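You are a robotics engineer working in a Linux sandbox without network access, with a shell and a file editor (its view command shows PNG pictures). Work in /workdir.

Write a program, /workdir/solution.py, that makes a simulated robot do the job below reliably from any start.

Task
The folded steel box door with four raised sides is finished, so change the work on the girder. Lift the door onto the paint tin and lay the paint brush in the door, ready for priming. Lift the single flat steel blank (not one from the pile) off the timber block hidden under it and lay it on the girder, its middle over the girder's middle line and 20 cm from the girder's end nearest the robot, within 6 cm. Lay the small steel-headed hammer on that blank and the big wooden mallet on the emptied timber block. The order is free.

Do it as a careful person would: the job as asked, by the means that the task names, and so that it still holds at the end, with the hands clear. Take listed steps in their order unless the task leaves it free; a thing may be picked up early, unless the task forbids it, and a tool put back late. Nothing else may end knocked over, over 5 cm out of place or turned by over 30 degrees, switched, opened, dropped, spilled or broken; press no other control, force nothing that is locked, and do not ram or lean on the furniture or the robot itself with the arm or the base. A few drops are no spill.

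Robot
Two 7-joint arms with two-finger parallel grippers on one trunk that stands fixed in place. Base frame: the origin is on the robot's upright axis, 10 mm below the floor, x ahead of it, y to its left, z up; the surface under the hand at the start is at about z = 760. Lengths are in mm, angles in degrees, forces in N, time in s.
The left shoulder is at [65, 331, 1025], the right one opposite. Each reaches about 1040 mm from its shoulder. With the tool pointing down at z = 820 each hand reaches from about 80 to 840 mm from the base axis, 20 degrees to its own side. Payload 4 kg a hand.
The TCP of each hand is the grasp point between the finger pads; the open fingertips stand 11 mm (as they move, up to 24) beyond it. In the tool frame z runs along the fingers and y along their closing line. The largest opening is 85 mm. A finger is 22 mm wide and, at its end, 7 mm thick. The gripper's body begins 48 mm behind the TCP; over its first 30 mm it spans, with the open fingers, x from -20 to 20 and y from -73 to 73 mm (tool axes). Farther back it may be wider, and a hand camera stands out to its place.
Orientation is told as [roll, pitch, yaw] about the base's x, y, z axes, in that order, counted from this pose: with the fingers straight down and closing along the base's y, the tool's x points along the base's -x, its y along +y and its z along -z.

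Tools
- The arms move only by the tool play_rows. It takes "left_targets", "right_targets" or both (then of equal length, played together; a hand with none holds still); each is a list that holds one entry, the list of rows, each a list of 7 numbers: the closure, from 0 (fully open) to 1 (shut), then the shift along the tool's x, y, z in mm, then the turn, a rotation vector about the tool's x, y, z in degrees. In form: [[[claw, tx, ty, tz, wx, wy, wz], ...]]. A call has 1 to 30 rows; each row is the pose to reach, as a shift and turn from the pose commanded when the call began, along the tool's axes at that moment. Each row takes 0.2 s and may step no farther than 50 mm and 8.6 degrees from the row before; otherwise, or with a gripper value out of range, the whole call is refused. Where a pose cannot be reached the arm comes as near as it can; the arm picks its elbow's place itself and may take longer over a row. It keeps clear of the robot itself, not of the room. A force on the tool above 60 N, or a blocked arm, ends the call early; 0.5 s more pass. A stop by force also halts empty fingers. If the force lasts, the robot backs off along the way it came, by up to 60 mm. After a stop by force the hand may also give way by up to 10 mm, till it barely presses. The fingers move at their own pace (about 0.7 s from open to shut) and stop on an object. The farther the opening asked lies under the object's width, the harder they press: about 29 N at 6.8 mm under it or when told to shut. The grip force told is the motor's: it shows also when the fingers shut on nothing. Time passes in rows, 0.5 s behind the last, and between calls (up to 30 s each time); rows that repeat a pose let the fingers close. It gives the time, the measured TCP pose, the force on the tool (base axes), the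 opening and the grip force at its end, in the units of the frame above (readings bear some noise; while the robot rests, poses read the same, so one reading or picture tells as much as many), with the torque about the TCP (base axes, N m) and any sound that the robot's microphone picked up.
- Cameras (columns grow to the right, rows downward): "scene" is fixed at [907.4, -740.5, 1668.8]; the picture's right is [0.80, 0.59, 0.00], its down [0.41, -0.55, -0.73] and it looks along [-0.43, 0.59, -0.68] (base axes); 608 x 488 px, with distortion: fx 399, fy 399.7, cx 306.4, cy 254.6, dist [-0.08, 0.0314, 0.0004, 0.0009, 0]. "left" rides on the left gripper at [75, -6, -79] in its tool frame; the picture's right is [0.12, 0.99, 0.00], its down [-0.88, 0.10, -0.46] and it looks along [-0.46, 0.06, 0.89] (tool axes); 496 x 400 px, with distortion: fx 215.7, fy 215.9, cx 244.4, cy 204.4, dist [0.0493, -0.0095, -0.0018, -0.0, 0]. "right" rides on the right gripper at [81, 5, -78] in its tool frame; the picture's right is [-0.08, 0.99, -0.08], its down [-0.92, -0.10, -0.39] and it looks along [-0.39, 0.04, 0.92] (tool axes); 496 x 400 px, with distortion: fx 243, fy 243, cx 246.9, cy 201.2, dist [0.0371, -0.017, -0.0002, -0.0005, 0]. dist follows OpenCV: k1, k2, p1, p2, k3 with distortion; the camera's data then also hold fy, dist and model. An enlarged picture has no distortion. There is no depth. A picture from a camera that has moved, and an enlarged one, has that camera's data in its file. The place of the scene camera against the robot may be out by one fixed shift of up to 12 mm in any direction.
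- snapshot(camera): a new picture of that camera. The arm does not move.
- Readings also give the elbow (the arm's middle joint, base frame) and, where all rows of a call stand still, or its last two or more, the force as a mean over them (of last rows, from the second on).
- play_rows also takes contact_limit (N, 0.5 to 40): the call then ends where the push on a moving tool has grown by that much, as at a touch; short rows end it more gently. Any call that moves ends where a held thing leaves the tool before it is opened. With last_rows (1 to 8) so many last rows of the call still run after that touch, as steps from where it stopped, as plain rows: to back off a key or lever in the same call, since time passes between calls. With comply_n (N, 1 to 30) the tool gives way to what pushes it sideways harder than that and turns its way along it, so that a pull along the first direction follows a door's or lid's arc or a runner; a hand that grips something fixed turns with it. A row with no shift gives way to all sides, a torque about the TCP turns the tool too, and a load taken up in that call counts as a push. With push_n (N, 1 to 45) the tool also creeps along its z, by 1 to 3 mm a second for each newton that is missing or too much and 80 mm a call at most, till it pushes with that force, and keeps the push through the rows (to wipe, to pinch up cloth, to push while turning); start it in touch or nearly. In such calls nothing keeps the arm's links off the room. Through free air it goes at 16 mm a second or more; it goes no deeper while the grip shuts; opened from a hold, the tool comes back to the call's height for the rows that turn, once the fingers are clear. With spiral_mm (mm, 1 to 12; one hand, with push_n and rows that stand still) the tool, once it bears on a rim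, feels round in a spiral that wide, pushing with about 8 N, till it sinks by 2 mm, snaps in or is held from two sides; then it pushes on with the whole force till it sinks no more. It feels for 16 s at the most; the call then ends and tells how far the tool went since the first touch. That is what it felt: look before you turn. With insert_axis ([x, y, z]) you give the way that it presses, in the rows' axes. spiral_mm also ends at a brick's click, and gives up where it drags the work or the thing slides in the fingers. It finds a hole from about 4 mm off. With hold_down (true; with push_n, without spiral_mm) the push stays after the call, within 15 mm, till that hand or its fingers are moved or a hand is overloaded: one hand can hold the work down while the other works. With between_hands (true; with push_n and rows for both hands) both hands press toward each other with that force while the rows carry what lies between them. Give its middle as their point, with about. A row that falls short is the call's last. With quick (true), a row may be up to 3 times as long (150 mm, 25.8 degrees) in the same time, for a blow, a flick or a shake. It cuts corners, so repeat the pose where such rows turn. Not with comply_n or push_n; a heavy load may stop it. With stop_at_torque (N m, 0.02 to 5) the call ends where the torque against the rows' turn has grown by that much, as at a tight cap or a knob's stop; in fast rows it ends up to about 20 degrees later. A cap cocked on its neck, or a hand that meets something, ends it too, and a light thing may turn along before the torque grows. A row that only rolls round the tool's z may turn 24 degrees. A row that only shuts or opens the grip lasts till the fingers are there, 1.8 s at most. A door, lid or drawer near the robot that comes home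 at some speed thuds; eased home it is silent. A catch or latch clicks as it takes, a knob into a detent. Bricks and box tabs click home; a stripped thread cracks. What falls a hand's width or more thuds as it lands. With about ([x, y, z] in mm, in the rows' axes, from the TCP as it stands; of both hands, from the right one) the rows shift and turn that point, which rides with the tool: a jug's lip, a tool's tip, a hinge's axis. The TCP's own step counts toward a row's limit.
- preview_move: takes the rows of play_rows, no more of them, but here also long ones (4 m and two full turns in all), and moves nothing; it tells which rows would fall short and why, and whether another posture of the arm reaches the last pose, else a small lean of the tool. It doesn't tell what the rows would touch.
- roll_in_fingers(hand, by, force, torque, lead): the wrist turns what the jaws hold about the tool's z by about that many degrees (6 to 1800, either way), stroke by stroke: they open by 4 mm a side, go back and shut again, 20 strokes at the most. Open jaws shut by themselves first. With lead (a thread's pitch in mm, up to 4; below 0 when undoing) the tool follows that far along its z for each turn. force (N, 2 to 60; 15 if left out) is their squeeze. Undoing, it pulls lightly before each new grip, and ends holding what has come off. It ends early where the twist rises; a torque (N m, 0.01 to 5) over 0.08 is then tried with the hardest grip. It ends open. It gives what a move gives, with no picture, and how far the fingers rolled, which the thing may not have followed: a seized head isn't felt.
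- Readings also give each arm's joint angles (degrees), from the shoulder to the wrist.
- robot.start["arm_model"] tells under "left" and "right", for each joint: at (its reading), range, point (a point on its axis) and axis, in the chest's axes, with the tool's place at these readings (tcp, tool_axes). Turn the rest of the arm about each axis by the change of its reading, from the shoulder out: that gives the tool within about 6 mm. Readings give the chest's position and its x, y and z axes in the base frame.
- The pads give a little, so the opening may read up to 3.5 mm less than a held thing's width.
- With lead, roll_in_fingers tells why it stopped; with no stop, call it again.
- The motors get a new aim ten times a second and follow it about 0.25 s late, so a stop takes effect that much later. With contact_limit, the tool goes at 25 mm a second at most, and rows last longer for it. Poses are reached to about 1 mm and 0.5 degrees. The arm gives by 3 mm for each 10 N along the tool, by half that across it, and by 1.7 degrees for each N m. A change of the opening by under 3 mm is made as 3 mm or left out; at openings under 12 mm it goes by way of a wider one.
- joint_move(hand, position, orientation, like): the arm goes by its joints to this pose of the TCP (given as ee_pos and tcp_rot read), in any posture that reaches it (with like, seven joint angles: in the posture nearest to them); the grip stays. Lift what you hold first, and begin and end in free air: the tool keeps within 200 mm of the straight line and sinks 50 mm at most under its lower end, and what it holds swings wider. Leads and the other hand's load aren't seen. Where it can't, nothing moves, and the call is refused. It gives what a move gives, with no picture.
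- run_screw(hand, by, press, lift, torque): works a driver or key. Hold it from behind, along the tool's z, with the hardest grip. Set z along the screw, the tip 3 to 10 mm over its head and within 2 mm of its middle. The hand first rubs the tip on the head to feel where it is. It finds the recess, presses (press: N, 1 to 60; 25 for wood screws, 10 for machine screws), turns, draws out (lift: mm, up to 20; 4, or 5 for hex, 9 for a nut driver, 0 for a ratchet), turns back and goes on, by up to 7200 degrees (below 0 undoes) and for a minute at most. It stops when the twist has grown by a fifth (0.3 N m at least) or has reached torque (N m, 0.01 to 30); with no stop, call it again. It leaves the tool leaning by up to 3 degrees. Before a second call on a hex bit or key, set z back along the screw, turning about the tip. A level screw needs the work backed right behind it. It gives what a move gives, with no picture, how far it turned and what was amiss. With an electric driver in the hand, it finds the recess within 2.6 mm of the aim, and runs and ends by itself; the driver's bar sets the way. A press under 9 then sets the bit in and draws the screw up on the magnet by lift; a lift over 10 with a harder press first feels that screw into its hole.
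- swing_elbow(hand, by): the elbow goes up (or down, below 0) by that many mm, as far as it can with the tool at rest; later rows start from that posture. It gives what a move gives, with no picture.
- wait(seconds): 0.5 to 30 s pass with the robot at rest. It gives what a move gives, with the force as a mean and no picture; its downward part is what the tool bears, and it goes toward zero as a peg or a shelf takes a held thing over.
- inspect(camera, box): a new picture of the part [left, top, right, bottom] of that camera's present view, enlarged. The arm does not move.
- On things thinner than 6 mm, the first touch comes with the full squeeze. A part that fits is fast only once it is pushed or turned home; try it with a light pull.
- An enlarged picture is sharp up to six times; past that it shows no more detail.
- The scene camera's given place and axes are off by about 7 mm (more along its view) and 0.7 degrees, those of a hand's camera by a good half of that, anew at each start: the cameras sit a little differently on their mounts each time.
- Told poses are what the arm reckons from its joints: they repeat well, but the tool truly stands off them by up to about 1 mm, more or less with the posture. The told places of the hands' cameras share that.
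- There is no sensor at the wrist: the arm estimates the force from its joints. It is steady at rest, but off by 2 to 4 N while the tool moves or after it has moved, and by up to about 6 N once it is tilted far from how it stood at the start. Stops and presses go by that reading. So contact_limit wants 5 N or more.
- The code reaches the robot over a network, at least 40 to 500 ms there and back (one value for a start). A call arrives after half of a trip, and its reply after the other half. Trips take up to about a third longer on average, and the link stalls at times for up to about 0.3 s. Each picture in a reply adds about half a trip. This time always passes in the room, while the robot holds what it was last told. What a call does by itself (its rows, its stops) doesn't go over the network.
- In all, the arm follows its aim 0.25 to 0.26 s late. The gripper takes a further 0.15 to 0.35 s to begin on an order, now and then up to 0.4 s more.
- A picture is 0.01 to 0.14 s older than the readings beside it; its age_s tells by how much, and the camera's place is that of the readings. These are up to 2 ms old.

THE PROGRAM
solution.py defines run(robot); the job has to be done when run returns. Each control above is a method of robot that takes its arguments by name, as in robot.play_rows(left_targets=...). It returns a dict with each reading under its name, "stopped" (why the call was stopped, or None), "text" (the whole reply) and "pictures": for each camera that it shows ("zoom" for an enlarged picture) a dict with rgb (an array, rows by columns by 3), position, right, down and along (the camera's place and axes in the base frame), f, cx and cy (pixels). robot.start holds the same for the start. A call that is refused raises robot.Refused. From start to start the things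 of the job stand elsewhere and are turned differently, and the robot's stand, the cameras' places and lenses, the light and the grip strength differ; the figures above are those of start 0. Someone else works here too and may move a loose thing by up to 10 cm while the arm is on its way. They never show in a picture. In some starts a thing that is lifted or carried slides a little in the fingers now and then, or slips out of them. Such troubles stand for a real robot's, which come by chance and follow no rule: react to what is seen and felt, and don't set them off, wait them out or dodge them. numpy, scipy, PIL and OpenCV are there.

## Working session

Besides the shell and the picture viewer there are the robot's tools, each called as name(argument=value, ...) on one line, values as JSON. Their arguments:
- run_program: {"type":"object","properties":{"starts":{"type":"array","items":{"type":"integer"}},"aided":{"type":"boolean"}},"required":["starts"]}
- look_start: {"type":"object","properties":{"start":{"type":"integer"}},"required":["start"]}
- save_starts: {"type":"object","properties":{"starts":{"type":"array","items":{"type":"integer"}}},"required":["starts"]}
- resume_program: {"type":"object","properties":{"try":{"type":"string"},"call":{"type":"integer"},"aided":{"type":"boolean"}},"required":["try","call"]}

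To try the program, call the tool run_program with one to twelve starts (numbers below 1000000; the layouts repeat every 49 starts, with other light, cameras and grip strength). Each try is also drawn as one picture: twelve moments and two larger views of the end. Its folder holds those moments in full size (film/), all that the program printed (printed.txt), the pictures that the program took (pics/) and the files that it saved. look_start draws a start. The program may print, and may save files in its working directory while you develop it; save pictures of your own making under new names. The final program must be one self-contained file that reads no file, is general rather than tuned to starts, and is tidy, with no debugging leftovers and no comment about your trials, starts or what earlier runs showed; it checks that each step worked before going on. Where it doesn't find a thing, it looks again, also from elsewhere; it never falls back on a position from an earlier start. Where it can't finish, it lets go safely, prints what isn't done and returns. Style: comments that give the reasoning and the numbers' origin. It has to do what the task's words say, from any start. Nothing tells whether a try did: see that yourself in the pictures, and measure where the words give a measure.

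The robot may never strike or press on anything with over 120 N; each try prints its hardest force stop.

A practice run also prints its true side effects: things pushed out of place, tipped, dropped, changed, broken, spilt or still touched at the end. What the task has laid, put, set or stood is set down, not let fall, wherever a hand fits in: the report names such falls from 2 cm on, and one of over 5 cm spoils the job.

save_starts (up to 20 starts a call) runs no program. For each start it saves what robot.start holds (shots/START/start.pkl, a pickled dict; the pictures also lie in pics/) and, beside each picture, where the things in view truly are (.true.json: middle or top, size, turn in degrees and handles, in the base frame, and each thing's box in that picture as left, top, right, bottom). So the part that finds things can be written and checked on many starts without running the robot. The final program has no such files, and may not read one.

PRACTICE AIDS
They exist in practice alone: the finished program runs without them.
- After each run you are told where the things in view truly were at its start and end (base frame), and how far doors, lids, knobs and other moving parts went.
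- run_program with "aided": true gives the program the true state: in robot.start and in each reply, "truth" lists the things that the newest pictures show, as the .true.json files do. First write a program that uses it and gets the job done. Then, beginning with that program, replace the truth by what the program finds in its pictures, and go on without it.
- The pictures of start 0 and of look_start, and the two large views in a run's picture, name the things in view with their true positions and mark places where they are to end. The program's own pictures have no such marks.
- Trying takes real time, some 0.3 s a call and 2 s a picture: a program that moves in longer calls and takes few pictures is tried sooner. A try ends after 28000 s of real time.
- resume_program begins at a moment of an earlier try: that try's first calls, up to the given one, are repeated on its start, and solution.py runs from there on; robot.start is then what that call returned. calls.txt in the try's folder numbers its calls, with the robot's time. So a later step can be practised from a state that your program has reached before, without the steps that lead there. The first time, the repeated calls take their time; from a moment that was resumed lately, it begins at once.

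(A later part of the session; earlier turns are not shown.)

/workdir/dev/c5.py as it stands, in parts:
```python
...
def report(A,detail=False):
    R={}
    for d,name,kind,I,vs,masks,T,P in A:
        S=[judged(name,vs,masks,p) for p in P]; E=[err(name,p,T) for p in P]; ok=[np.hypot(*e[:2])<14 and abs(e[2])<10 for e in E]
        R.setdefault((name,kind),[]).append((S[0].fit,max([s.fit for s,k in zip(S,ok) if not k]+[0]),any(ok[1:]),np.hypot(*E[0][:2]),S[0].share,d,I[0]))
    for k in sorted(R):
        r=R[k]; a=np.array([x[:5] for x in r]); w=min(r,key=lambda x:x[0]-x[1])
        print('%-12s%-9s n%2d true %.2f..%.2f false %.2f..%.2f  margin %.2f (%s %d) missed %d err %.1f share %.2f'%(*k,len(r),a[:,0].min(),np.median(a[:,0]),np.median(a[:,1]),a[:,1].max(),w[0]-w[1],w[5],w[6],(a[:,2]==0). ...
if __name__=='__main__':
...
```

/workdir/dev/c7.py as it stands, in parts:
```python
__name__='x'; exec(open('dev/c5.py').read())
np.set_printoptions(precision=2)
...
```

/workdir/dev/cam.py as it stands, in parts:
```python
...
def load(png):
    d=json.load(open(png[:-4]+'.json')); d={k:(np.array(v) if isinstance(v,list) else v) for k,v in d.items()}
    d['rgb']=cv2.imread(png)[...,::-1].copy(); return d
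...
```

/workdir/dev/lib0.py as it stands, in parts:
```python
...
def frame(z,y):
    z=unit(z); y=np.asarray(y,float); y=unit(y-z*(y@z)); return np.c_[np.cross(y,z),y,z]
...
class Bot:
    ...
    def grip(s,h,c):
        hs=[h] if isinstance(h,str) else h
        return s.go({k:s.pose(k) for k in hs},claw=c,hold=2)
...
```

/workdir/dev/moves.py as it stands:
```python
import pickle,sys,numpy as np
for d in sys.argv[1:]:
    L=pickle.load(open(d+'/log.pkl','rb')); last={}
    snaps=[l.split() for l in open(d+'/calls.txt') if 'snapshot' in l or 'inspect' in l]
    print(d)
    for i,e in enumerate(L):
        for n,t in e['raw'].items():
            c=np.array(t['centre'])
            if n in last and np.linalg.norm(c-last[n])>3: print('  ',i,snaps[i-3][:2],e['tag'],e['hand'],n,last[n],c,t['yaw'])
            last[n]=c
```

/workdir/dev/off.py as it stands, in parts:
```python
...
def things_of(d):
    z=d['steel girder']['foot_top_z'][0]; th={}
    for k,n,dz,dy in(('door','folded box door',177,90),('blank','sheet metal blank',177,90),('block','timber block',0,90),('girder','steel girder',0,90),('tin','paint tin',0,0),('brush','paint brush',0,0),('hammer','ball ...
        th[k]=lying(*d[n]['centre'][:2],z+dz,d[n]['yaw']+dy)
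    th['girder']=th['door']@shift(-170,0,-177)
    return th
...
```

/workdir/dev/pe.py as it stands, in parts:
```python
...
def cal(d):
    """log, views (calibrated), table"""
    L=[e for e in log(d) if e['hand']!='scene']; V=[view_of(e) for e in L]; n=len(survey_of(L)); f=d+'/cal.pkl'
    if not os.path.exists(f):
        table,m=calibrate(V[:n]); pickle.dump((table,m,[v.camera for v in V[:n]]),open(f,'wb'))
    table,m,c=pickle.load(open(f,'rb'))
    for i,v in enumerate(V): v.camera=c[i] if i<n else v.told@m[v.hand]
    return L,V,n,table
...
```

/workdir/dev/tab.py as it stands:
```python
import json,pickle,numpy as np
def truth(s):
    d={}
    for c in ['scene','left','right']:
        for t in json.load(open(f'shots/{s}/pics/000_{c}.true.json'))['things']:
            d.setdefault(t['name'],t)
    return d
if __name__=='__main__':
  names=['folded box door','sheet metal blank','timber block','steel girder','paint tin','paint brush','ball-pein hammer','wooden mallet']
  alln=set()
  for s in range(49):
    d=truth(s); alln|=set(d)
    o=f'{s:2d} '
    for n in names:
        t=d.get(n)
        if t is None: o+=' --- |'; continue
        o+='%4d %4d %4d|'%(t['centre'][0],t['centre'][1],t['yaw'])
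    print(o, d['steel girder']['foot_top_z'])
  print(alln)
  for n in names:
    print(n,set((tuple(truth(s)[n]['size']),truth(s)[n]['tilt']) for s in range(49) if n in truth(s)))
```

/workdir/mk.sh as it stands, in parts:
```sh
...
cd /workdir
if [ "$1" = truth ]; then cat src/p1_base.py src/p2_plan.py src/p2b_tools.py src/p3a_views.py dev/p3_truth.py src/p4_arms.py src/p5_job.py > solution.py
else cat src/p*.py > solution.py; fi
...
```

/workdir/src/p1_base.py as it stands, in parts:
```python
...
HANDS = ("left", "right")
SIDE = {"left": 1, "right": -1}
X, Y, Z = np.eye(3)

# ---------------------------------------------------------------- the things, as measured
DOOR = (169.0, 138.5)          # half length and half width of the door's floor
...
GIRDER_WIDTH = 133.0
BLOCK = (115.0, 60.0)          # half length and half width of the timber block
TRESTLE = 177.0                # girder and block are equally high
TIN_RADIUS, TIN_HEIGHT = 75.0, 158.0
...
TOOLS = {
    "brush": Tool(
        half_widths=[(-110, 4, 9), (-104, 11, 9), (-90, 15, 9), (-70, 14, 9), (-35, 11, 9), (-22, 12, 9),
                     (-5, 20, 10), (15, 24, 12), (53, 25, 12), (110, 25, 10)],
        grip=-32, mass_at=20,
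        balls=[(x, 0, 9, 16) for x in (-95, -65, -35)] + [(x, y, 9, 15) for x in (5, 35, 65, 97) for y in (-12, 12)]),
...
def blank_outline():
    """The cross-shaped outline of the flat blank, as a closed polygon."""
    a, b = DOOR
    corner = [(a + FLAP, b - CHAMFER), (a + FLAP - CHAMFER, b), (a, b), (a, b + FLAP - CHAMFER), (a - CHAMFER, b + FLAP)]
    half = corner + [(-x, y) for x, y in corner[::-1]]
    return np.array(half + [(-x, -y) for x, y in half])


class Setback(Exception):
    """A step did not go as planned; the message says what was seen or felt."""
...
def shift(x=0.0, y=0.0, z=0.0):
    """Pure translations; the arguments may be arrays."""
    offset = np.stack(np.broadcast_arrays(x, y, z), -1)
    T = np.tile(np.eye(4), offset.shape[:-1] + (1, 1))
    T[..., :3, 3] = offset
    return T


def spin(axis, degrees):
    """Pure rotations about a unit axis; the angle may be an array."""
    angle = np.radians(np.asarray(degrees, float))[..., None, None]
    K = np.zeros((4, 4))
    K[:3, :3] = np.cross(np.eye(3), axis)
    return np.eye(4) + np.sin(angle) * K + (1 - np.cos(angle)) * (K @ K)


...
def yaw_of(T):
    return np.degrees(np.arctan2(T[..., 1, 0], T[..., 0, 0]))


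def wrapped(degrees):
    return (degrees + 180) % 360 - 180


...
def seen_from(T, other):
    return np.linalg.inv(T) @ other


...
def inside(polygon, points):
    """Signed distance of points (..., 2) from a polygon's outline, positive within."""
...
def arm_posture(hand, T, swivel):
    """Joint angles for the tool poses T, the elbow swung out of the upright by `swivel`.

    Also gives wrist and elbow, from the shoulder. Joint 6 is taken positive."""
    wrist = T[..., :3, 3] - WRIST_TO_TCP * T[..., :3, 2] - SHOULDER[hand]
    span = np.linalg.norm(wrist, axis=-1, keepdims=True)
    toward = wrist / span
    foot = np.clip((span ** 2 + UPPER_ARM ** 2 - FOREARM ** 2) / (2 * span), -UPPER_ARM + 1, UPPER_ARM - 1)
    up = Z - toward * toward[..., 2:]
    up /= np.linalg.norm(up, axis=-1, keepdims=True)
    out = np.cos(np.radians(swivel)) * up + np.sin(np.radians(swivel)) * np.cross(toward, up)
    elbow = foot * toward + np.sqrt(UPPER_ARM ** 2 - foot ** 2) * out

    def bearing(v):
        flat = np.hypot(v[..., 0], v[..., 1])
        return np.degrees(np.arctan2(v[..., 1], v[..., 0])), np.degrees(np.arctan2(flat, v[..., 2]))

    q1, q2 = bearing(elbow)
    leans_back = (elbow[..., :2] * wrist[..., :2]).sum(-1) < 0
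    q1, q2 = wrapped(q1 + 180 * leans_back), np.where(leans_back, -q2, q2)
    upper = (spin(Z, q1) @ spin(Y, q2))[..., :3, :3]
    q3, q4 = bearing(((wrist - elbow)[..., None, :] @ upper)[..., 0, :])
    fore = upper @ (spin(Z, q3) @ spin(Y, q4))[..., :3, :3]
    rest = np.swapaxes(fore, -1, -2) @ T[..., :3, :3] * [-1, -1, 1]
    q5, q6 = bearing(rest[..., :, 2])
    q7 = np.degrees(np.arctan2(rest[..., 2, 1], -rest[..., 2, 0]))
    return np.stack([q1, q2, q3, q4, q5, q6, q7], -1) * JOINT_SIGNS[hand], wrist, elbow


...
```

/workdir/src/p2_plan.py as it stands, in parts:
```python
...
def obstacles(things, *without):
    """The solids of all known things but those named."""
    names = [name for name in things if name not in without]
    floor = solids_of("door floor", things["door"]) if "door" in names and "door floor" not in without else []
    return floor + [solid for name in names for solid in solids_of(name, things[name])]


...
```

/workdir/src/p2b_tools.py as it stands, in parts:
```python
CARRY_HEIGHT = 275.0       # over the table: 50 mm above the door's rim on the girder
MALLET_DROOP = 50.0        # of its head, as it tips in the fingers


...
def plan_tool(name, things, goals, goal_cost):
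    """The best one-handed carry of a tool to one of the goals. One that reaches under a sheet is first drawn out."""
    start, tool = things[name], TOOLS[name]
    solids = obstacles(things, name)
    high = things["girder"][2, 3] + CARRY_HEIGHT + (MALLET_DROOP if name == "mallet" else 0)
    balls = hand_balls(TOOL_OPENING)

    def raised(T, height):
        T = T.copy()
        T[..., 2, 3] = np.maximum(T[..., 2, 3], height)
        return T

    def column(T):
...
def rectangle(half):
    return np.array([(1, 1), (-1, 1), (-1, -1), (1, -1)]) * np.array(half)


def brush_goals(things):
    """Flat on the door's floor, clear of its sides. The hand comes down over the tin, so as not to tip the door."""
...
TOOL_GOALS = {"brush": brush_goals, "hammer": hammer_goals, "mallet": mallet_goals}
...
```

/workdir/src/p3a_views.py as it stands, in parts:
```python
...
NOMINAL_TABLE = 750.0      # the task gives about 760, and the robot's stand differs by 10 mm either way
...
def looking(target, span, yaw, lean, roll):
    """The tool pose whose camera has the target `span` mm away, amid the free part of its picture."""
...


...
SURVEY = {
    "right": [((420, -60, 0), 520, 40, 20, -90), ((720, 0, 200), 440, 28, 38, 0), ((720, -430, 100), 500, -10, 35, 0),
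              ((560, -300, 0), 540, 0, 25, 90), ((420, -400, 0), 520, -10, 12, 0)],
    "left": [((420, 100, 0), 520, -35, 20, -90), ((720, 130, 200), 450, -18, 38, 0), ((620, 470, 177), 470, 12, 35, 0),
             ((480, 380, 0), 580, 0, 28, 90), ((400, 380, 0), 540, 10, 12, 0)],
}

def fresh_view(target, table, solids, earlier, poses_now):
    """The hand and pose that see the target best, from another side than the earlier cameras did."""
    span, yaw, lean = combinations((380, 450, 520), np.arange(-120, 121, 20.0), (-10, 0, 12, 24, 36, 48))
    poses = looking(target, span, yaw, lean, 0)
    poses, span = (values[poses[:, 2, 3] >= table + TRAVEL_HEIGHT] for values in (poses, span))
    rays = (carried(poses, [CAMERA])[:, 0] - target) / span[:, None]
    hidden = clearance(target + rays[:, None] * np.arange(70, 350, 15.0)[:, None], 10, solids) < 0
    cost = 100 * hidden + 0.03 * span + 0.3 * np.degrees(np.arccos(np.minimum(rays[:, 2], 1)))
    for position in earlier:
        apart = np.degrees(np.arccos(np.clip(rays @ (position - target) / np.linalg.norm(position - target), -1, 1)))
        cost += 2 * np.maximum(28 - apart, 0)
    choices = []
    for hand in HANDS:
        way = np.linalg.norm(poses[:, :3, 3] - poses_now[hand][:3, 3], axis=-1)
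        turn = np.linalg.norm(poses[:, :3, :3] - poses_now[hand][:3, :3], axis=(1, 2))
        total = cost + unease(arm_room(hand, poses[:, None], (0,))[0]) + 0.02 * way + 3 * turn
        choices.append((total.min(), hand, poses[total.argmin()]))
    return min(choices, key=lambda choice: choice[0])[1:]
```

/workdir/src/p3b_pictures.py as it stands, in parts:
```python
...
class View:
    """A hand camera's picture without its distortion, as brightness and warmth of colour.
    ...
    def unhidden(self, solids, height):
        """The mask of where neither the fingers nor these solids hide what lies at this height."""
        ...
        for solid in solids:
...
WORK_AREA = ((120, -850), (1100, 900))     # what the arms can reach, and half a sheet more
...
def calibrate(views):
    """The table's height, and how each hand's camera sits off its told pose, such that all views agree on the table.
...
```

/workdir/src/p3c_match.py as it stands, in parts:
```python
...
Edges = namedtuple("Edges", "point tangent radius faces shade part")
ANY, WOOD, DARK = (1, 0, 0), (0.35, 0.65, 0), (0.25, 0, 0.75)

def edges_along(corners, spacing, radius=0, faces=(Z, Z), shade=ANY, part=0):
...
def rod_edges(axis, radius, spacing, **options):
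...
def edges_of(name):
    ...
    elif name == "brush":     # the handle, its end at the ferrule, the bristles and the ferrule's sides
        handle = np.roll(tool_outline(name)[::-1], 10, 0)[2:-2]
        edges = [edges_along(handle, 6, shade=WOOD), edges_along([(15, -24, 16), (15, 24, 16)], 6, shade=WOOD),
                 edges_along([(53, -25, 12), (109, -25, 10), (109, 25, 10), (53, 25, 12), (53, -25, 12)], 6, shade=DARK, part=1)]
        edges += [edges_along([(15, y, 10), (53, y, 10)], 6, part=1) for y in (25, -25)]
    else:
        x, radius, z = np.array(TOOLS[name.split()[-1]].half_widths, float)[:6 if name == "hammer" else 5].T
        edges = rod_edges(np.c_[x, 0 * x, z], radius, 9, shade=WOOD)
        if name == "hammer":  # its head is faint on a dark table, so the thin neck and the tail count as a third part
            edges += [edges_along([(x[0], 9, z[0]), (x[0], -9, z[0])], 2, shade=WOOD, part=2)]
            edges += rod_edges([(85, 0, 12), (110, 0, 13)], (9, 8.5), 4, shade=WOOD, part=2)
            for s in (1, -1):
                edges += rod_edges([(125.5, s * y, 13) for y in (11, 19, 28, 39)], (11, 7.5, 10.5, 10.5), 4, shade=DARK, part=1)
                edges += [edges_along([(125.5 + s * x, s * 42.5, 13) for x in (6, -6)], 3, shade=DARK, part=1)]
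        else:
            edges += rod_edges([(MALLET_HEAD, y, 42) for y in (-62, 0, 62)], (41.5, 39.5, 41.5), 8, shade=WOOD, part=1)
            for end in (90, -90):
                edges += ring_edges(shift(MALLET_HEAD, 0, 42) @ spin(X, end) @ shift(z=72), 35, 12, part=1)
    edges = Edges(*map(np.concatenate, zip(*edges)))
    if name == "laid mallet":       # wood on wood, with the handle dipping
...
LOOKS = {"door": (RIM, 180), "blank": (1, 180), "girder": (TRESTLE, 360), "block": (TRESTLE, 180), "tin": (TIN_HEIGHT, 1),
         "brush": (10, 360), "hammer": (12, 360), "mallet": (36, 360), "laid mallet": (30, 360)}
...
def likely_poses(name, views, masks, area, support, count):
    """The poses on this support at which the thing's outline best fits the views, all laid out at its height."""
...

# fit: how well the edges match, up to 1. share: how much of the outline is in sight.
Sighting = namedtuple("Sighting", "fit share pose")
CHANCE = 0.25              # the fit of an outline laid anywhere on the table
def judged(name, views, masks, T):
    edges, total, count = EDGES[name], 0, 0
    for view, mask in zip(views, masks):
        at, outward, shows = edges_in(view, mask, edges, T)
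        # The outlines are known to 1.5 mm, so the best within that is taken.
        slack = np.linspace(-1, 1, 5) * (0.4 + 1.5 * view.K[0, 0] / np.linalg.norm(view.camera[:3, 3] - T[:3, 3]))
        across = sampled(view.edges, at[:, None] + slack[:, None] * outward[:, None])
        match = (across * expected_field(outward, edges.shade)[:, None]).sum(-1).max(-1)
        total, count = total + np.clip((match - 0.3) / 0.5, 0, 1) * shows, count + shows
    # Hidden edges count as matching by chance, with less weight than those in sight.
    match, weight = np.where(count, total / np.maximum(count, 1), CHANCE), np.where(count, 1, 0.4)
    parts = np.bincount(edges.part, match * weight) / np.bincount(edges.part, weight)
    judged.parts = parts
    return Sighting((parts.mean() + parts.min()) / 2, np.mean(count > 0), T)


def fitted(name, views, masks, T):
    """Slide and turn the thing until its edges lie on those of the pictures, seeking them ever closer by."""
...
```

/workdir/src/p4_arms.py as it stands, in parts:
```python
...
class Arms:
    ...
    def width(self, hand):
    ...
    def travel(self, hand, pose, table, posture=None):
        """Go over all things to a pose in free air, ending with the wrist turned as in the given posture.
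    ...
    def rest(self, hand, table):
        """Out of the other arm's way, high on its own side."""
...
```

View /workdir/v/sheet.png

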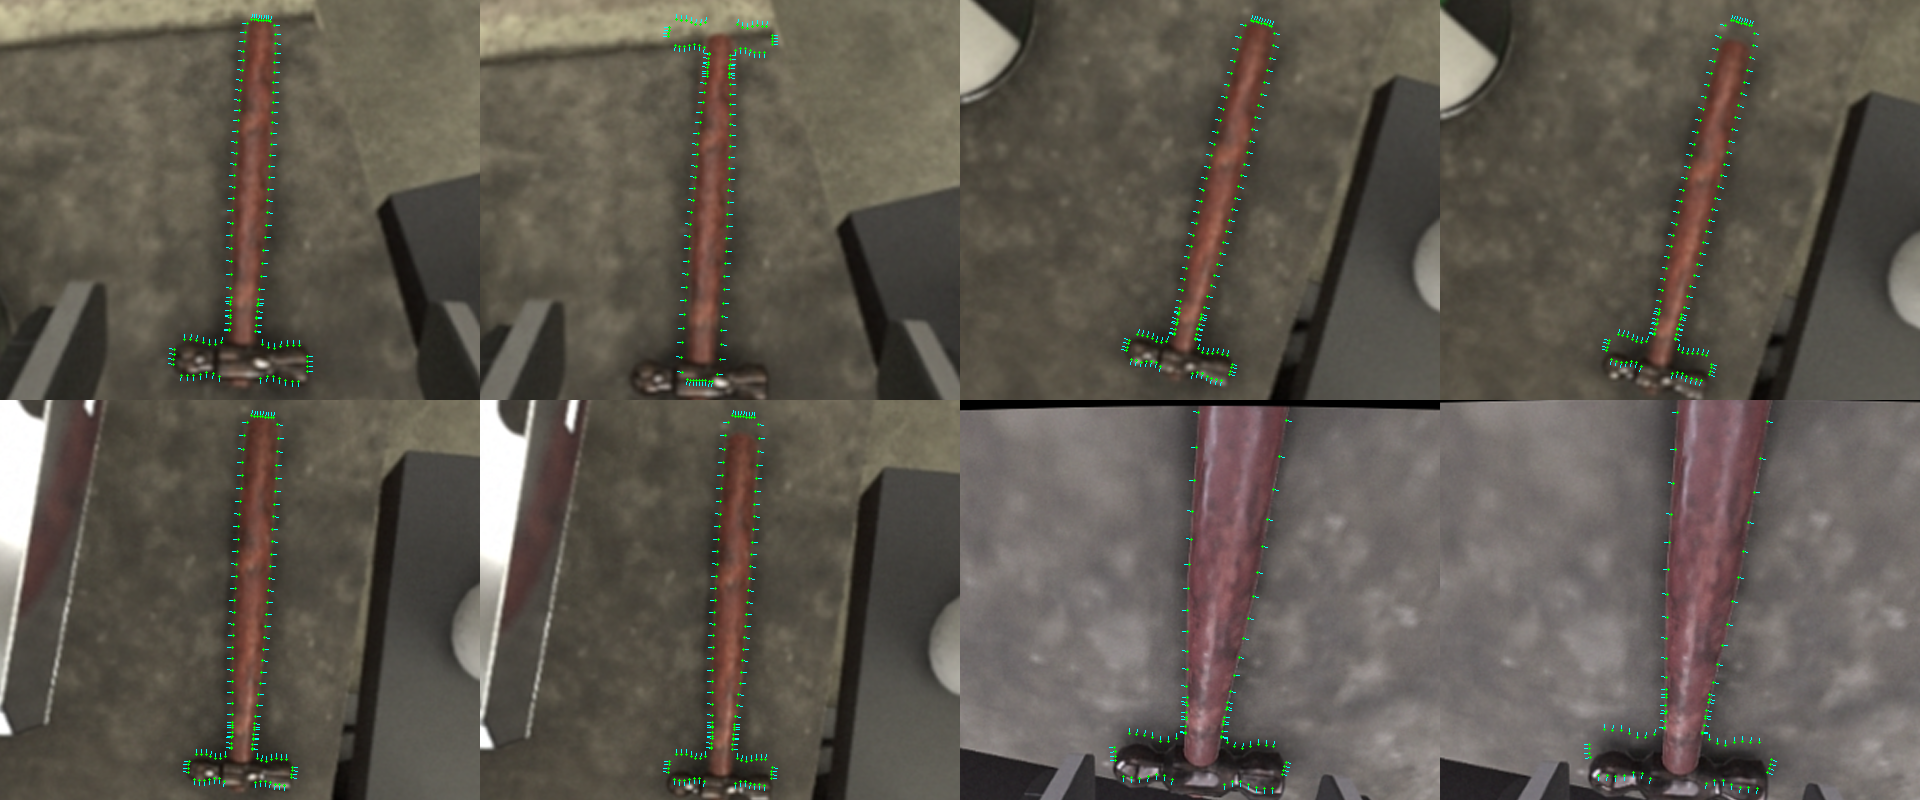

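```bash
cd /workdir && python dev/moves.py runs/008_start37 runs/009_start37 runs/008_start43 | cut -c1-150; grep -n "" runs/009_start37/dbg.txt | grep -v hop | cut -c1-120 | head; grep -v hop runs/008_start37/dbg.txt | cut -c1-100 | head -5;  grep -v hop runs/008_start43/dbg.txt | cut -c1-100 | sed -n 27,34p; sed -n 30,42p runs/009_start37/calls.txt | tr '\n' ';'
```

```text
runs/008_start37
   14 ['43', '228.6'] find brush right paint brush [ 443. -197.  768.] [280.  -9. 768.] 90.0
   17 ['63', '314.1'] find hammer left ball-pein hammer [ 270. -490.  771.] [ 280. -323.  771.] 90.0
   21 ['77', '351.5'] held door right folded box door [652.  13. 937.] [651.  13. 982.] -93.0
   22 ['87', '379.1'] find door right folded box door [651.  13. 982.] [ 517. -422.  918.] -101.0
   28 ['115', '465.9'] find blank left sheet metal blank [574. 399. 937.] [696.  26. 937.] -116.0
   33 ['139', '543.5'] find brush right paint brush [280.  -9. 768.] [ 517. -419.  927.] 94.0
runs/009_start37
   15 ['36', '105.2'] find door right paint brush [ 443. -197.  768.] [ 418. -130.  768.] 21.0
runs/008_start43
   14 ['43', '240.5'] find hammer right ball-pein hammer [ 365. -328.  757.] [ 320. -272.  757.] 59.0
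   18 ['57', '278.7'] held door right folded box door [696.  30. 923.] [696.  30. 963.] -92.0
   19 ['67', '309.5'] find door right folded box door [696.  30. 963.] [ 603. -405.  904.] -132.0
   25 ['95', '413.4'] find blank left sheet metal blank [607. 413. 923.] [740.  27. 923.] -99.0
   30 ['120', '494.6'] find brush right paint brush [382. -51. 753.] [466. -18. 753.] -24.0
   33 ['140', '565.7'] find hammer left folded box door [ 603. -405.  904.] [ 636. -425.  904.] -145.0
   33 ['140', '565.7'] find hammer left ball-pein hammer [ 320. -272.  757.] [725.  28. 935.] 177.0
   36 ['161', '630.8'] confirm mallet left wooden mallet [375. 323. 777.] [539. 415. 945.] -2.0
15:  hover t=76 r F=[-1, -1, -1] T=[0.08, -0.11, 0.11] w=85.2 g=0 q=[18, 1, -3, 109, 2, 59, -10] [22, 1, 0, 109, 2, 59, 
16:  in t=90 r F=[-1, -2, -1] T=[0.14, -0.22, -0.12] w=70.5 g=0
17:  shut t=93 r F=[-1, -2, -1] T=[0.14, -0.25, -0.11] w=0.0 g=27
23:  hover t=133 r F=[0, 0, 0] T=[-0.08, 0.01, -0.12] w=69.6 g=0 q=[15, 0, -6, 109, 2, 58, -10] [22, 1, 0, 109, 2, 59, -
24:  end t=137 l F=[0, 0, 0] T=[-0.01, -0.12, 0.02] w=85.2 g=0 q=[-28, 1, 7, 83, 0, 94, 35]
25:  end t=137 r F=[-1, 0, -1] T=[-0.14, -0.17, -0.15] w=69.6 g=0 q=[15, 1, -6, 109, 2, 58, -10]
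  hover t=182 r F=[0, 0, 0] T=[-0.1, -0.07, -0.06] w=70.5 g=0 q=[12, 1, -9, 109, 2, 59, -10] [22, 1,
  in t=195 r F=[-1, -1, 1] T=[0.23, -0.1, -0.12] w=69.9 g=0
  shut t=197 r F=[0, -1, 0] T=[0.26, -0.01, -0.16] w=27.6 g=35
  leg t=204 r F=[-1, 0, -2] T=[0.0, -0.09, -0.18] w=27.6 g=35
  leg t=209 r F=[-2, 0, -1] T=[-0.01, -0.34, -0.05] w=27.6 g=34
  shut t=370 r F=[-1, 1, 1] T=[-0.09, -0.03, -0.24] w=1.2 g=27
  leg t=373 l F=[0, 2, -5] T=[-0.36, 0.47, -0.29] w=1.6 g=28
  leg t=373 r F=[-2, -1, -5] T=[-0.04, 0.47, -0.14] w=1.2 g=27
  leg t=378 l F=[1, 2, -1] T=[0.06, 0.72, 0.31] w=1.6 g=28
  leg t=378 r F=[-4, 1, -4] T=[-0.03, 0.91, 0.14] w=1.2 g=28
  leg t=380 l F=[2, 3, -2] T=[0.1, 0.7, 0.14] w=1.6 g=28
  leg t=380 r F=[-4, -2, -5] T=[-0.04, 0.74, 0.87] w=1.2 g=28
  down None t=383 l F=[2, 5, 3] T=[0.1, 0.24, -0.01] w=1.2 g=27
30 90.4 s play_rows;31 92.6 s play_rows;32 94.5 s play_rows;33 100.7 s play_rows;34 102.4 s play_rows;35 104.9 s joint_move;36 105.2 s snapshot;37 111.4 s joint_move;38 111.6 s snapshot;39 115.9 s joint_move;40 116.2 s snapshot;41 119.5 s joint_move;42 119.7 s snapshot;
```

```bash
cd /workdir && python - <<'EOF'
import sys; sys.path.insert(0,'dev'); from ed import *
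sub('src/p3c_match.py',
("return Sighting((parts.mean() + parts.min()) / 2, np.mean(count > 0), T)","return Sighting(parts.prod() ** (1 / len(parts)), np.mean(count > 0), match @ (count > 0) / max((count > 0).sum(), 1), T)"),
("""share: how much of the outline is in sight.
Sighting = namedtuple("Sighting", "fit share pose")""","""share: how much of the outline is in sight. in_sight: how well that matches.
Sighting = namedtuple("Sighting", "fit share in_sight pose")"""),
("(0.25, 0, 0.75)","(0.6, 0, 0.4)"),
("""            edges += rod_edges([(85, 0, 12), (110, 0, 13)], (9, 8.5), 4, shade=WOOD, part=2)
""","""            edges += [edges_along([(115, -6, 18), (115, 6, 18)], 2, faces=(Z - X, Z - X), shade=WOOD, part=2)]
            edges += rod_edges([(85, 0, 12), (110, 0, 13)], (9, 8.5), 5, shade=WOOD, part=2)
"""),
("so the thin neck and the tail count","so the handle's two ends count"))
sub('dev/c5.py',("np.hypot(*e[:2])<14 and abs(e[2])<10","np.hypot(*e[:2])<25 and abs(e[2])<15"),("S[0].share,d,I[0]))","S[0].share,d,I[0],S[0].in_sight,np.hypot(*E[int(np.argmax([s.fit for s in S]))][:2])))"),
("share %.2f'%(","share %.2f insight %.2f besterr %.0f'%("),("a[:,4].min()))","a[:,4].min(),min(x[7] for x in r),max(x[8] for x in r)))"))
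EOF
rm runs/*/cand.pkl; export OMP_NUM_THREADS=1; time python dev/c5.py 0.035 > /tmp/c5.txt & cat dev/t5.py dev/off.py; wait; cat /tmp/c5.txt
```

```text
import sys; sys.path.insert(0,'dev')
from off import *
import pickle,os
for s in [int(a) for a in sys.argv[1:]] or range(49):
    th=things_of(truth(s)); t=time.time()
    f=f'v/plan{s}.pkl'
    if os.path.exists(f): dg,bg,info=pickle.load(open(f,'rb'))
    else:
        c=choose_door_carry(th); b=BlankPlanner(th).plan(c.goal); dg,bg=c.goal,b.goal
        g=seen_from(th['girder'],bg)
        info='door r%.0f yaw%.0f off%.0f short%.0f | blank r%.0f %s'%(c.room,yaw_of(c.goal)-yaw_of(th['girder']),np.linalg.norm((c.goal-th['tin'])[:2,3]),distance(c.goal,c.way[-1])[0],b.room,np.r_[g[:2,3],yaw_of(g)])
        pickle.dump((dg,bg,info),open(f,'wb'))
    th['door']=dg; th['blank']=bg
    o=f'{s} {info}'; t=time.time()
    for n in ('brush','hammer','mallet'):
        c=plan_tool(n,th,*TOOL_GOALS[n](th)); (h,hold),=c.holds.items()
        o+=' | %s %s c%.0f r%.0f l%.0f d%.0f'%(n[0],h[0],c.cost,c.room,np.degrees(np.arcsin(hold.grip[0,2])),seen_from(c.way[0],c.way[2])[0,3])
        th[n]=c.goal
    print(o,'%.1fs'%(time.time()-t),flush=True)
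import sys,time; sys.path.insert(0,'dev')
import glob
for f in sorted(glob.glob('src/p[12]*.py')): exec(open(f).read())
from tab import truth
np.set_printoptions(precision=0,suppress=True,linewidth=200)
def things_of(d):
    z=d['steel girder']['foot_top_z'][0]; th={}
    for k,n,dz,dy in(('door','folded box door',177,90),('blank','sheet metal blank',177,90),('block','timber block',0,90),('girder','steel girder',0,90),('tin','paint tin',0,0),('brush','paint brush',0,0),('hammer','ball-pein hammer',0,0),('mallet','wooden mallet',0,0)):
        th[k]=lying(*d[n]['centre'][:2],z+dz,d[n]['yaw']+dy)
    th['girder']=th['door']@shift(-170,0,-177)
    return th
def gd(T): return np.r_[T[:2,3],np.degrees(np.arctan2(T[1,2],T[0,2]))]
if __name__=='__main__':
  for s in [int(a) for a in sys.argv[1:]] or range(49):
    th=things_of(truth(s)); t=time.time()
    c=choose_door_carry(th); t1=time.time()-t
    th['door']=c.goal; b=BlankPlanner(th).plan(c.goal)
    g=seen_from(th['girder'],b.goal)
    print(s,'%.0fs door c%.0f r%.0f yaw%.0f off%.0f short%.0f'%(t1,c.cost,c.room,yaw_of(c.goal)-yaw_of(th['girder']),np.linalg.norm((c.goal-th['tin'])[:2,3]),distance(c.goal,c.way[-1])[0]),*[np.r_[h.grip[0,3],np.degrees(np.arcsin(h.grip[0,2]))] for h in c.holds.values()],
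      '| blank c%.0f r%.0f'%(b.cost,b.room),np.r_[g[:2,3],yaw_of(g)],*[gd(h.grip) for h in b.holds.values()],flush=True)
0.035
blank       confirm   n 7 true 0.52..0.76 false 0.54..0.61  margin -0.09 (008_start37 25) missed 0 err 4.3 share 0.56 insight 0.61 besterr 48
blank       find      n 7 true 0.83..0.93 false 0.53..0.55  margin 0.36 (008_start1 21) missed 0 err 2.0 share 0.89 insight 0.85 besterr 2
blank       survey    n10 true 0.72..0.86 false 0.51..0.60  margin 0.12 (008_start24 0) missed 0 err 2.0 share 0.77 insight 0.78 besterr 2
block       find      n 7 true 0.81..0.87 false 0.30..0.41  margin 0.47 (009_start42 26) missed 0 err 2.3 share 0.75 insight 0.88 besterr 2
brush       confirm   n10 true 0.85..0.92 false 0.37..0.43  margin 0.46 (009_start42 28) missed 0 err 1.5 share 0.97 insight 0.86 besterr 1
brush       confirm2  n 4 true 0.80..0.83 false 0.33..0.37  margin 0.45 (009_start42 29) missed 0 err 4.4 share 0.73 insight 0.81 besterr 4
brush       find      n 7 true 0.78..0.93 false 0.36..0.46  margin 0.36 (008_start43 29) missed 0 err 1.8 share 0.82 insight 0.83 besterr 2
brush       survey    n10 true 0.83..0.88 false 0.31..0.40  margin 0.47 (008_start37 0) missed 0 err 2.1 share 1.00 insight 0.83 besterr 2
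door        confirm   n 7 true 0.46..0.74 false 0.53..0.72  margin -0.27 (008_start43 15) missed 0 err 2.0 share 0.33 insight 0.85 besterr 54
door        confirm2  n 3 true 0.62..0.63 false 0.57..0.61  margin 0.02 (009_start29 24) missed 0 err 3.8 share 0.34 insight 0.94 besterr 18
door        find      n 8 true 0.66..0.76 false 0.47..0.50  margin 0.18 (008_start37 21) missed 0 err 2.4 share 0.57 insight 0.78 besterr 2
door        survey    n10 true 0.79..0.84 false 0.51..0.55  margin 0.23 (008_start37 0) missed 0 err 1.8 share 0.91 insight 0.80 besterr 2
girder      find      n 7 true 0.47..0.62 false 0.40..0.55  margin 0.02 (009_start24 20) missed 2 err 4.6 share 0.71 insight 0.52 besterr 5
hammer      confirm   n 9 true 0.66..0.76 false 0.53..0.66  margin 0.09 (008_start43 12) missed 0 err 2.3 share 0.73 insight 0.78 besterr 2
hammer      confirm2  n 3 true 0.71..0.71 false 0.42..0.48  margin 0.23 (009_start42 34) missed 0 err 2.0 share 0.68 insight 0.80 besterr 2
hammer      find      n 6 true 0.61..0.81 false 0.22..0.33  margin 0.28 (008_start37 16) missed 0 err 2.3 share 1.00 insight 0.75 besterr 3
hammer      survey    n10 true 0.63..0.73 false 0.35..0.53  margin 0.19 (008_start24 0) missed 0 err 2.2 share 1.00 insight 0.75 besterr 2
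laid mallet confirm2  n 2 true 0.46..0.48 false 0.32..0.37  margin 0.09 (008_start43 35) missed 0 err 1.6 share 0.66 insight 0.56 besterr 2
laid mallet find      n 2 true 0.64..0.65 false 0.35..0.36  margin 0.30 (009_start42 41) missed 0 err 2.4 share 0.86 insight 0.66 besterr 2
mallet      confirm   n 4 true 0.71..0.74 false 0.45..0.48  margin 0.27 (009_start42 38) missed 0 err 1.6 share 0.64 insight 0.80 besterr 2
mallet      confirm2  n 2 true 0.51..0.53 false 0.45..0.48  margin 0.07 (009_start42 39) missed 0 err 4.1 share 0.34 insight 0.63 besterr 4
mallet      survey    n10 true 0.70..0.80 false 0.30..0.53  margin 0.26 (008_start42 0) missed 0 err 1.5 share 0.77 insight 0.72 besterr 2
tin         survey    n10 true 0.48..0.58 false 0.17..0.27  margin 0.26 (008_start26 0) missed 0 err 2.9 share 0.88 insight 0.49 besterr 3
real	3m9.655s
user	3m7.867s
sys	0m3.376s
```

```bash
cd /workdir
cat > src/p3d_eyes.py <<'EOF'


# ---------------------------------------------------------------- keeping track of the things
# The fit from which a sighting is believed: between that of the thing itself and that of its best look-alike,
# such as an outline slid along its own long edges.
SURE = {"door": 0.6, "blank": 0.65, "girder": 0.42, "block": 0.55, "tin": 0.38,
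        "brush": 0.6, "hammer": 0.57, "mallet": 0.6, "laid mallet": 0.48}
# Each thing's top: its outline, and its height in the thing's frame.
TOPS = {"door": (rectangle(DOOR), 1), "blank": (blank_outline(), 1), "block": (rectangle(BLOCK), TRESTLE),
        "girder": (rectangle((800, GIRDER_WIDTH / 2)) + (800, 0), TRESTLE),
        "tin": (spin(Z, np.arange(0, 360, 15))[:, :2, 0] * TIN_RADIUS, TIN_HEIGHT)}
NEARBY = 380.0             # half a sheet, and more than the 100 mm by which someone may move a thing


def weight_of(name, T):
    """The frame under the thing's centre of mass."""
    return T @ shift(TOOLS[name].mass_at) if name in TOOLS else T


def bearing(things, name, T, support):
    """How far inside the support's top the weight of a thing at T bears; below 0 if it does not lie on it."""
    outline, height = TOPS[support]
    place = seen_from(things[support], weight_of(name, T))[:3, 3]
    return inside(outline, place[:2]) if abs(place[2] - height) < 8 else -np.inf


def apart(name, A, B):
    """How far two poses of a thing differ: along it, across it, and in turn as the way of a point 150 mm out."""
    change, period = seen_from(A, B), LOOKS[name][1]
    return np.abs([*change[:2, 3], 150 * np.radians(wrapped(yaw_of(change) * 360 / period) * period / 360)])


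class Eyes:
    """Knows where each thing was last seen or is expected, and which of these places are in doubt."""

    def __init__(self, arms):
        self.arms, self.table, self.mounts = arms, NOMINAL_TABLE, None
        self.things, self.doubtful = {}, set()

    def view(self, hand, reply=None):
        reply = reply or self.arms.robot.snapshot(camera=hand)
        view = View(reply["pictures"][hand], hand, self.arms.pose(hand), self.arms.width(hand))
        if self.mounts:
            view.camera = view.told @ self.mounts[hand]
        return view

    def view_from(self, hand, pose):
        self.arms.rest(OTHER[hand], self.table)
        self.arms.travel(hand, pose, self.table)
        return self.view(hand)

    def survey(self, askew=0):
        return [self.view_from(hand, looking((x, y, self.table + height), span, yaw + askew, lean, roll))
                for hand, views in SURVEY.items() for (x, y, height), span, yaw, lean, roll in views]

    def look_round(self):
        """Calibrate the cameras, and find the table and all things for the first time."""
        views = [self.view(hand, self.arms.robot.start) for hand in HANDS] + self.survey()
        self.table, self.mounts = calibrate(views)
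        # Higher things first, since they hide lower ones, and the hammer after its look-alike, the mallet.
        for name in ("door", "blank", "tin", "brush", "mallet", "hammer"):
            height = TRESTLE if name in ("door", "blank") else 0
            self.accept(name, *self.search(name, views, WORK_AREA, height)[0])
            # Girder and block are hidden yet. Until they are seen, these guesses serve to keep clear of them.
            if name == "door":
                self.things["girder"] = self.things[name] @ shift(-DOOR[0], 0, -TRESTLE)
            if name == "blank":
                self.things["block"] = self.things[name] @ shift(z=-TRESTLE)
        self.doubtful |= {"girder", "block"}

    def accept(self, name, margin, pose):
        if LOOKS[name][1] == 180 and abs(yaw_of(pose)) > 90:      # x away from the robot
            pose = pose @ spin(Z, 180)
        self.things[name] = pose
        (self.doubtful.discard if margin > 0 else self.doubtful.add)(name)

    def setting(self, name, views, level):
        """How a thing looks at this level, and the views with the masks of where nothing hides it."""
        look = "laid mallet" if name == "mallet" and level > self.table + 100 else name
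        return look, views, [view.unhidden(obstacles(self.things, name), level + LOOKS[look][0]) for view in views]

    def search(self, name, views, area, height):
        """Poses of the thing at this height over the table, each with its margin over SURE; the best first."""
        setting = self.setting(name, views, self.table + height)
        found = [fitted(*setting, T) for T in likely_poses(*setting, area, self.table + height, 8)]
        return [(s.fit - SURE[setting[0]], s.pose) for s in sorted(found, key=lambda s: -s.fit)]

    def search_all_tops(self, name, views, area):
        """The best pose of the thing on the table or on anything else that can bear it."""
        things = self.things
        supports = {"door": ("tin", "girder"), "blank": ("girder", "block")}.get(name, TOPS if name in TOOLS else ())
        # On the table a blank is one from the pile.
        found = [] if name == "blank" else self.search(name, views, area, 0)
        for height in {TRESTLE if things[s][2, 3] + TOPS[s][1] > self.table + 168 else TIN_HEIGHT for s in supports}:
            found += [(margin, T) for margin, T in self.search(name, views, area, height)
                      if max(bearing(things, name, T, s) for s in supports) > -25]
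        if name == "girder":      # it is not moved, and runs where it ran
            found = [(margin, T) for margin, T in found if apart(name, things[name], T)[1:].max() < 60]
        return max(found, key=lambda pair: pair[0], default=(-1, things[name]))

    def where_expected(self, name, views):
        """The sighting of the thing close by its known pose, and that sighting's margin over SURE."""
        T = self.things[name]
        setting = self.setting(name, views, T[2, 3])
        sighting = fitted(*setting, T)
        return sighting, sighting.fit - SURE[setting[0]]

    def look_at(self, name):
        """Look at the thing's place from two sides, and from up to two more until it is clearly seen there or nearby."""
        target, views = (self.things[name] @ shift(z=LOOKS[name][0]))[:3, 3], []
        while len(views) < 4:
            views.append(self.view_from(*fresh_view(target, self.table, obstacles(self.things, name),
                                                    [view.camera[:3, 3] for view in views], self.arms.pose)))
            if len(views) > 1:
                sighting, margin = self.where_expected(name, views)
                best = margin, sighting.pose
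                if margin < 0.1 and not (name == "girder" and margin > 0):
                    nearby = self.search_all_tops(name, views, (target[:2] - NEARBY, target[:2] + NEARBY))
                    best = max(best, nearby, key=lambda pair: pair[0])
                if best[0] > 0:
                    self.accept(name, *best)
                    return True
        return False

    def settle(self, name):
        """Find the thing anew if its place is in doubt: first round that place, then everywhere."""
        if name in self.doubtful and not self.look_at(name):
            last_seen = self.things[name]
            self.accept(name, *self.search_all_tops(name, self.survey(askew=8), WORK_AREA))
            if name in self.doubtful and not self.look_at(name):
                self.things[name] = last_seen
                raise Setback(f"the {name} was not found")

    def has_moved(self, name, hands, tolerance=7.0):
        """Whether these hands, from where they are, see that the thing is no longer at its known pose."""
        T, views = self.things[name], [self.view(hand) for hand in hands]
        sighting, margin = self.where_expected(name, views)
        if sighting.share < 0.3:
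            return False
        if sighting.in_sight < 0.8 * SURE[name] or (apart(name, T, sighting.pose) * [0.6, 1, 0.6]).max() > tolerance:
            return True
        # A handle pushed along itself still lies on its old edges, so a tool must not fit better elsewhere.
        if name in TOOLS:
            better, other = self.search(name, views, (T[:2, 3] - NEARBY, T[:2, 3] + NEARBY), T[2, 3] - self.table)[0]
            return better > margin + 0.05 and apart(name, T, other).max() > 15
        return False
EOF
python - <<'EOF'
import sys; sys.path.insert(0,'dev'); from ed import *
sub('src/p1_base.py',('SIDE = {"left": 1, "right": -1}\n','SIDE = {"left": 1, "right": -1}\nOTHER = {"left": "right", "right": "left"}\n'),
("    def bearing(v):","    def angles(v):"),("bearing(elbow)","angles(elbow)"),("bearing(((wrist","angles(((wrist"),("bearing(rest","angles(rest"))
sub('src/p3a_views.py',("earlier, poses_now)","earlier, pose_of)"),("poses_now[hand]","pose_of(hand)"))
sub('src/p3c_match.py',("    judged.parts = parts\n",""))
sub('src/p2b_tools.py',("MALLET_DROOP = 50.0        # of its head, as it tips in the fingers\n","""# How far a tool may hang below that. The mallet's head always dips; the hammer's handle does if it slides in the grip.
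DROOP = {"brush": 0, "hammer": 70, "mallet": 50}
"""),('(MALLET_DROOP if name == "mallet" else 0)','DROOP[name]'))
EOF
cat > dev/t5.py <<'EOF'
import sys; sys.path.insert(0,'dev')
from off import *
import pickle,os
for s in [int(a) for a in sys.argv[1:]] or range(49):
    th=things_of(truth(s)); t=time.time()
    dg,bg,info=pickle.load(open(f'v/plan{s}.pkl','rb'))
    c=plan_tool('brush',th,*brush_goals(th)); o=f'{s} now r%.0f'%c.room
    th['door']=dg
    for n in ('brush','hammer','mallet'):
        c=plan_tool(n,th,*TOOL_GOALS[n](th)); (h,hold),=c.holds.items()
        o+=' | %s %s r%.0f l%.0f d%.0f'%(n[0],h[0],c.room,np.degrees(np.arcsin(hold.grip[0,2])),seen_from(c.way[0],c.way[2])[0,3])
        th[n]=c.goal; th['blank']=bg
    print(o,flush=True)
EOF
export OMP_NUM_THREADS=1; ls v/plan*.pkl | wc -l; (python dev/t5.py $(seq 0 24) > /tmp/a.txt &  python dev/t5.py $(seq 25 48) > /tmp/b.txt; wait); cat /tmp/a.txt /tmp/b.txt
```

```text
49
0 now r59 | b r r61 l-34 d0 | h l r61 l-45 d0 | m l r64 l11 d0
1 now r59 | b r r60 l-45 d0 | h l r61 l-45 d40 | m l r76 l45 d0
2 now r52 | b r r59 l-22 d0 | h r r39 l45 d-40 | m l r48 l45 d0
3 now r53 | b r r59 l22 d-0 | h r r23 l34 d0 | m l r67 l45 d0
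4 now r59 | b r r61 l-34 d0 | h r r61 l-34 d0 | m l r56 l45 d-0
5 now r58 | b r r52 l-34 d40 | h r r44 l-22 d40 | m l r66 l45 d0
6 now r53 | b r r40 l0 d-0 | h l r61 l-45 d0 | m l r70 l11 d-0
7 now r59 | b r r59 l22 d0 | h l r54 l45 d0 | m l r74 l34 d-0
8 now r59 | b r r61 l34 d0 | h r r60 l45 d-40 | m l r74 l34 d0
9 now r61 | b r r61 l34 d-0 | h r r-14 l34 d0 | m l r35 l11 d0
10 now r27 | b r r59 l22 d-0 | h l r61 l34 d-40 | m l r68 l22 d0
11 now r57 | b r r57 l11 d0 | h r r40 l-22 d-0 | m l r50 l45 d-0
12 now r61 | b r r61 l-45 d0 | h r r26 l-34 d40 | m l r76 l45 d0
13 now r58 | b r r57 l11 d0 | h r r58 l-34 d0 | m l r41 l22 d80
14 now r28 | b r r35 l-34 d0 | h l r28 l-45 d80 | m l r64 l22 d0
15 now r52 | b r r57 l-11 d-0 | h l r-39 l-45 d0 | m l r67 l22 d0
16 now r35 | b r r35 l22 d-0 | h l r12 l34 d-40 | m l r55 l34 d0
17 now r57 | b r r57 l11 d0 | h l r59 l22 d0 | m l r62 l22 d0
18 now r59 | b r r53 l0 d0 | h r r61 l-34 d0 | m l r74 l34 d0
19 now r57 | b r r53 l0 d0 | h r r48 l34 d-80 | m l r64 l45 d0
20 now r59 | b r r53 l0 d0 | h r r23 l-34 d0 | m l r70 l22 d-0
21 now r61 | b r r51 l22 d-0 | h r r7 l-22 d40 | m l r57 l11 d-0
22 now r61 | b r r60 l45 d0 | h r r2 l22 d-0 | m l r62 l0 d0
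23 now r57 | b r r59 l22 d0 | h l r59 l34 d0 | m l r19 l11 d80
24 now r52 | b r r59 l-22 d-0 | h l r61 l-45 d0 | m l r-9 l0 d80
25 now r59 | b r r61 l-34 d0 | h l r50 l45 d0 | m l r49 l0 d-0
26 now r57 | b r r57 l11 d0 | h r r61 l45 d-130 | m l r71 l22 d0
27 now r61 | b r r42 l-11 d40 | h l r61 l34 d0 | m l r45 l11 d0
28 now r59 | b r r59 l22 d0 | h r r30 l22 d-0 | m l r76 l45 d0
29 now r17 | b r r17 l-34 d0 | h r r0 l22 d40 | m l r44 l22 d40
30 now r57 | b r r53 l0 d0 | h r r2 l45 d-130 | m l r67 l22 d0
31 now r59 | b r r53 l0 d0 | h l r5 l-45 d40 | m l r67 l22 d0
32 now r57 | b r r53 l0 d0 | h r r54 l45 d-40 | m l r54 l45 d0
33 now r59 | b r r56 l11 d0 | h r r61 l-34 d0 | m l r42 l11 d80
34 now r57 | b r r59 l22 d0 | h l r61 l45 d0 | m l r44 l11 d40
35 now r59 | b r r57 l-11 d0 | h r r-9 l11 d40 | m l r68 l34 d-0
36 now r59 | b r r59 l-22 d0 | h l r36 l34 d-40 | m l r69 l45 d0
37 now r57 | b r r16 l-22 d40 | h r r20 l45 d-40 | m l r58 l45 d-0
38 now r57 | b r r59 l-22 d0 | h l r61 l34 d-0 | m l r64 l34 d0
39 now r59 | b r r61 l-34 d0 | h l r57 l34 d0 | m l r63 l34 d0
40 now r59 | b r r57 l-11 d0 | h r r41 l22 d-0 | m l r44 l11 d130
41 now r57 | b r r59 l22 d0 | h l r59 l22 d-0 | m l r70 l22 d-0
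42 now r53 | b r r53 l0 d0 | h r r50 l-11 d-40 | m l r36 l0 d0
43 now r59 | b r r53 l0 d0 | h r r-14 l11 d0 | m l r74 l45 d0
44 now r54 | b r r61 l-34 d-0 | h l r61 l-34 d80 | m l r58 l34 d0
45 now r57 | b r r57 l11 d0 | h r r53 l34 d-0 | m l r54 l45 d0
46 now r57 | b r r57 l11 d0 | h l r3 l-45 d180 | m l r56 l34 d0
47 now r61 | b r r57 l11 d0 | h l r61 l45 d0 | m l r48 l22 d0
48 now r58 | b r r44 l34 d0 | h r r44 l-11 d0 | m l r66 l45 d0
```

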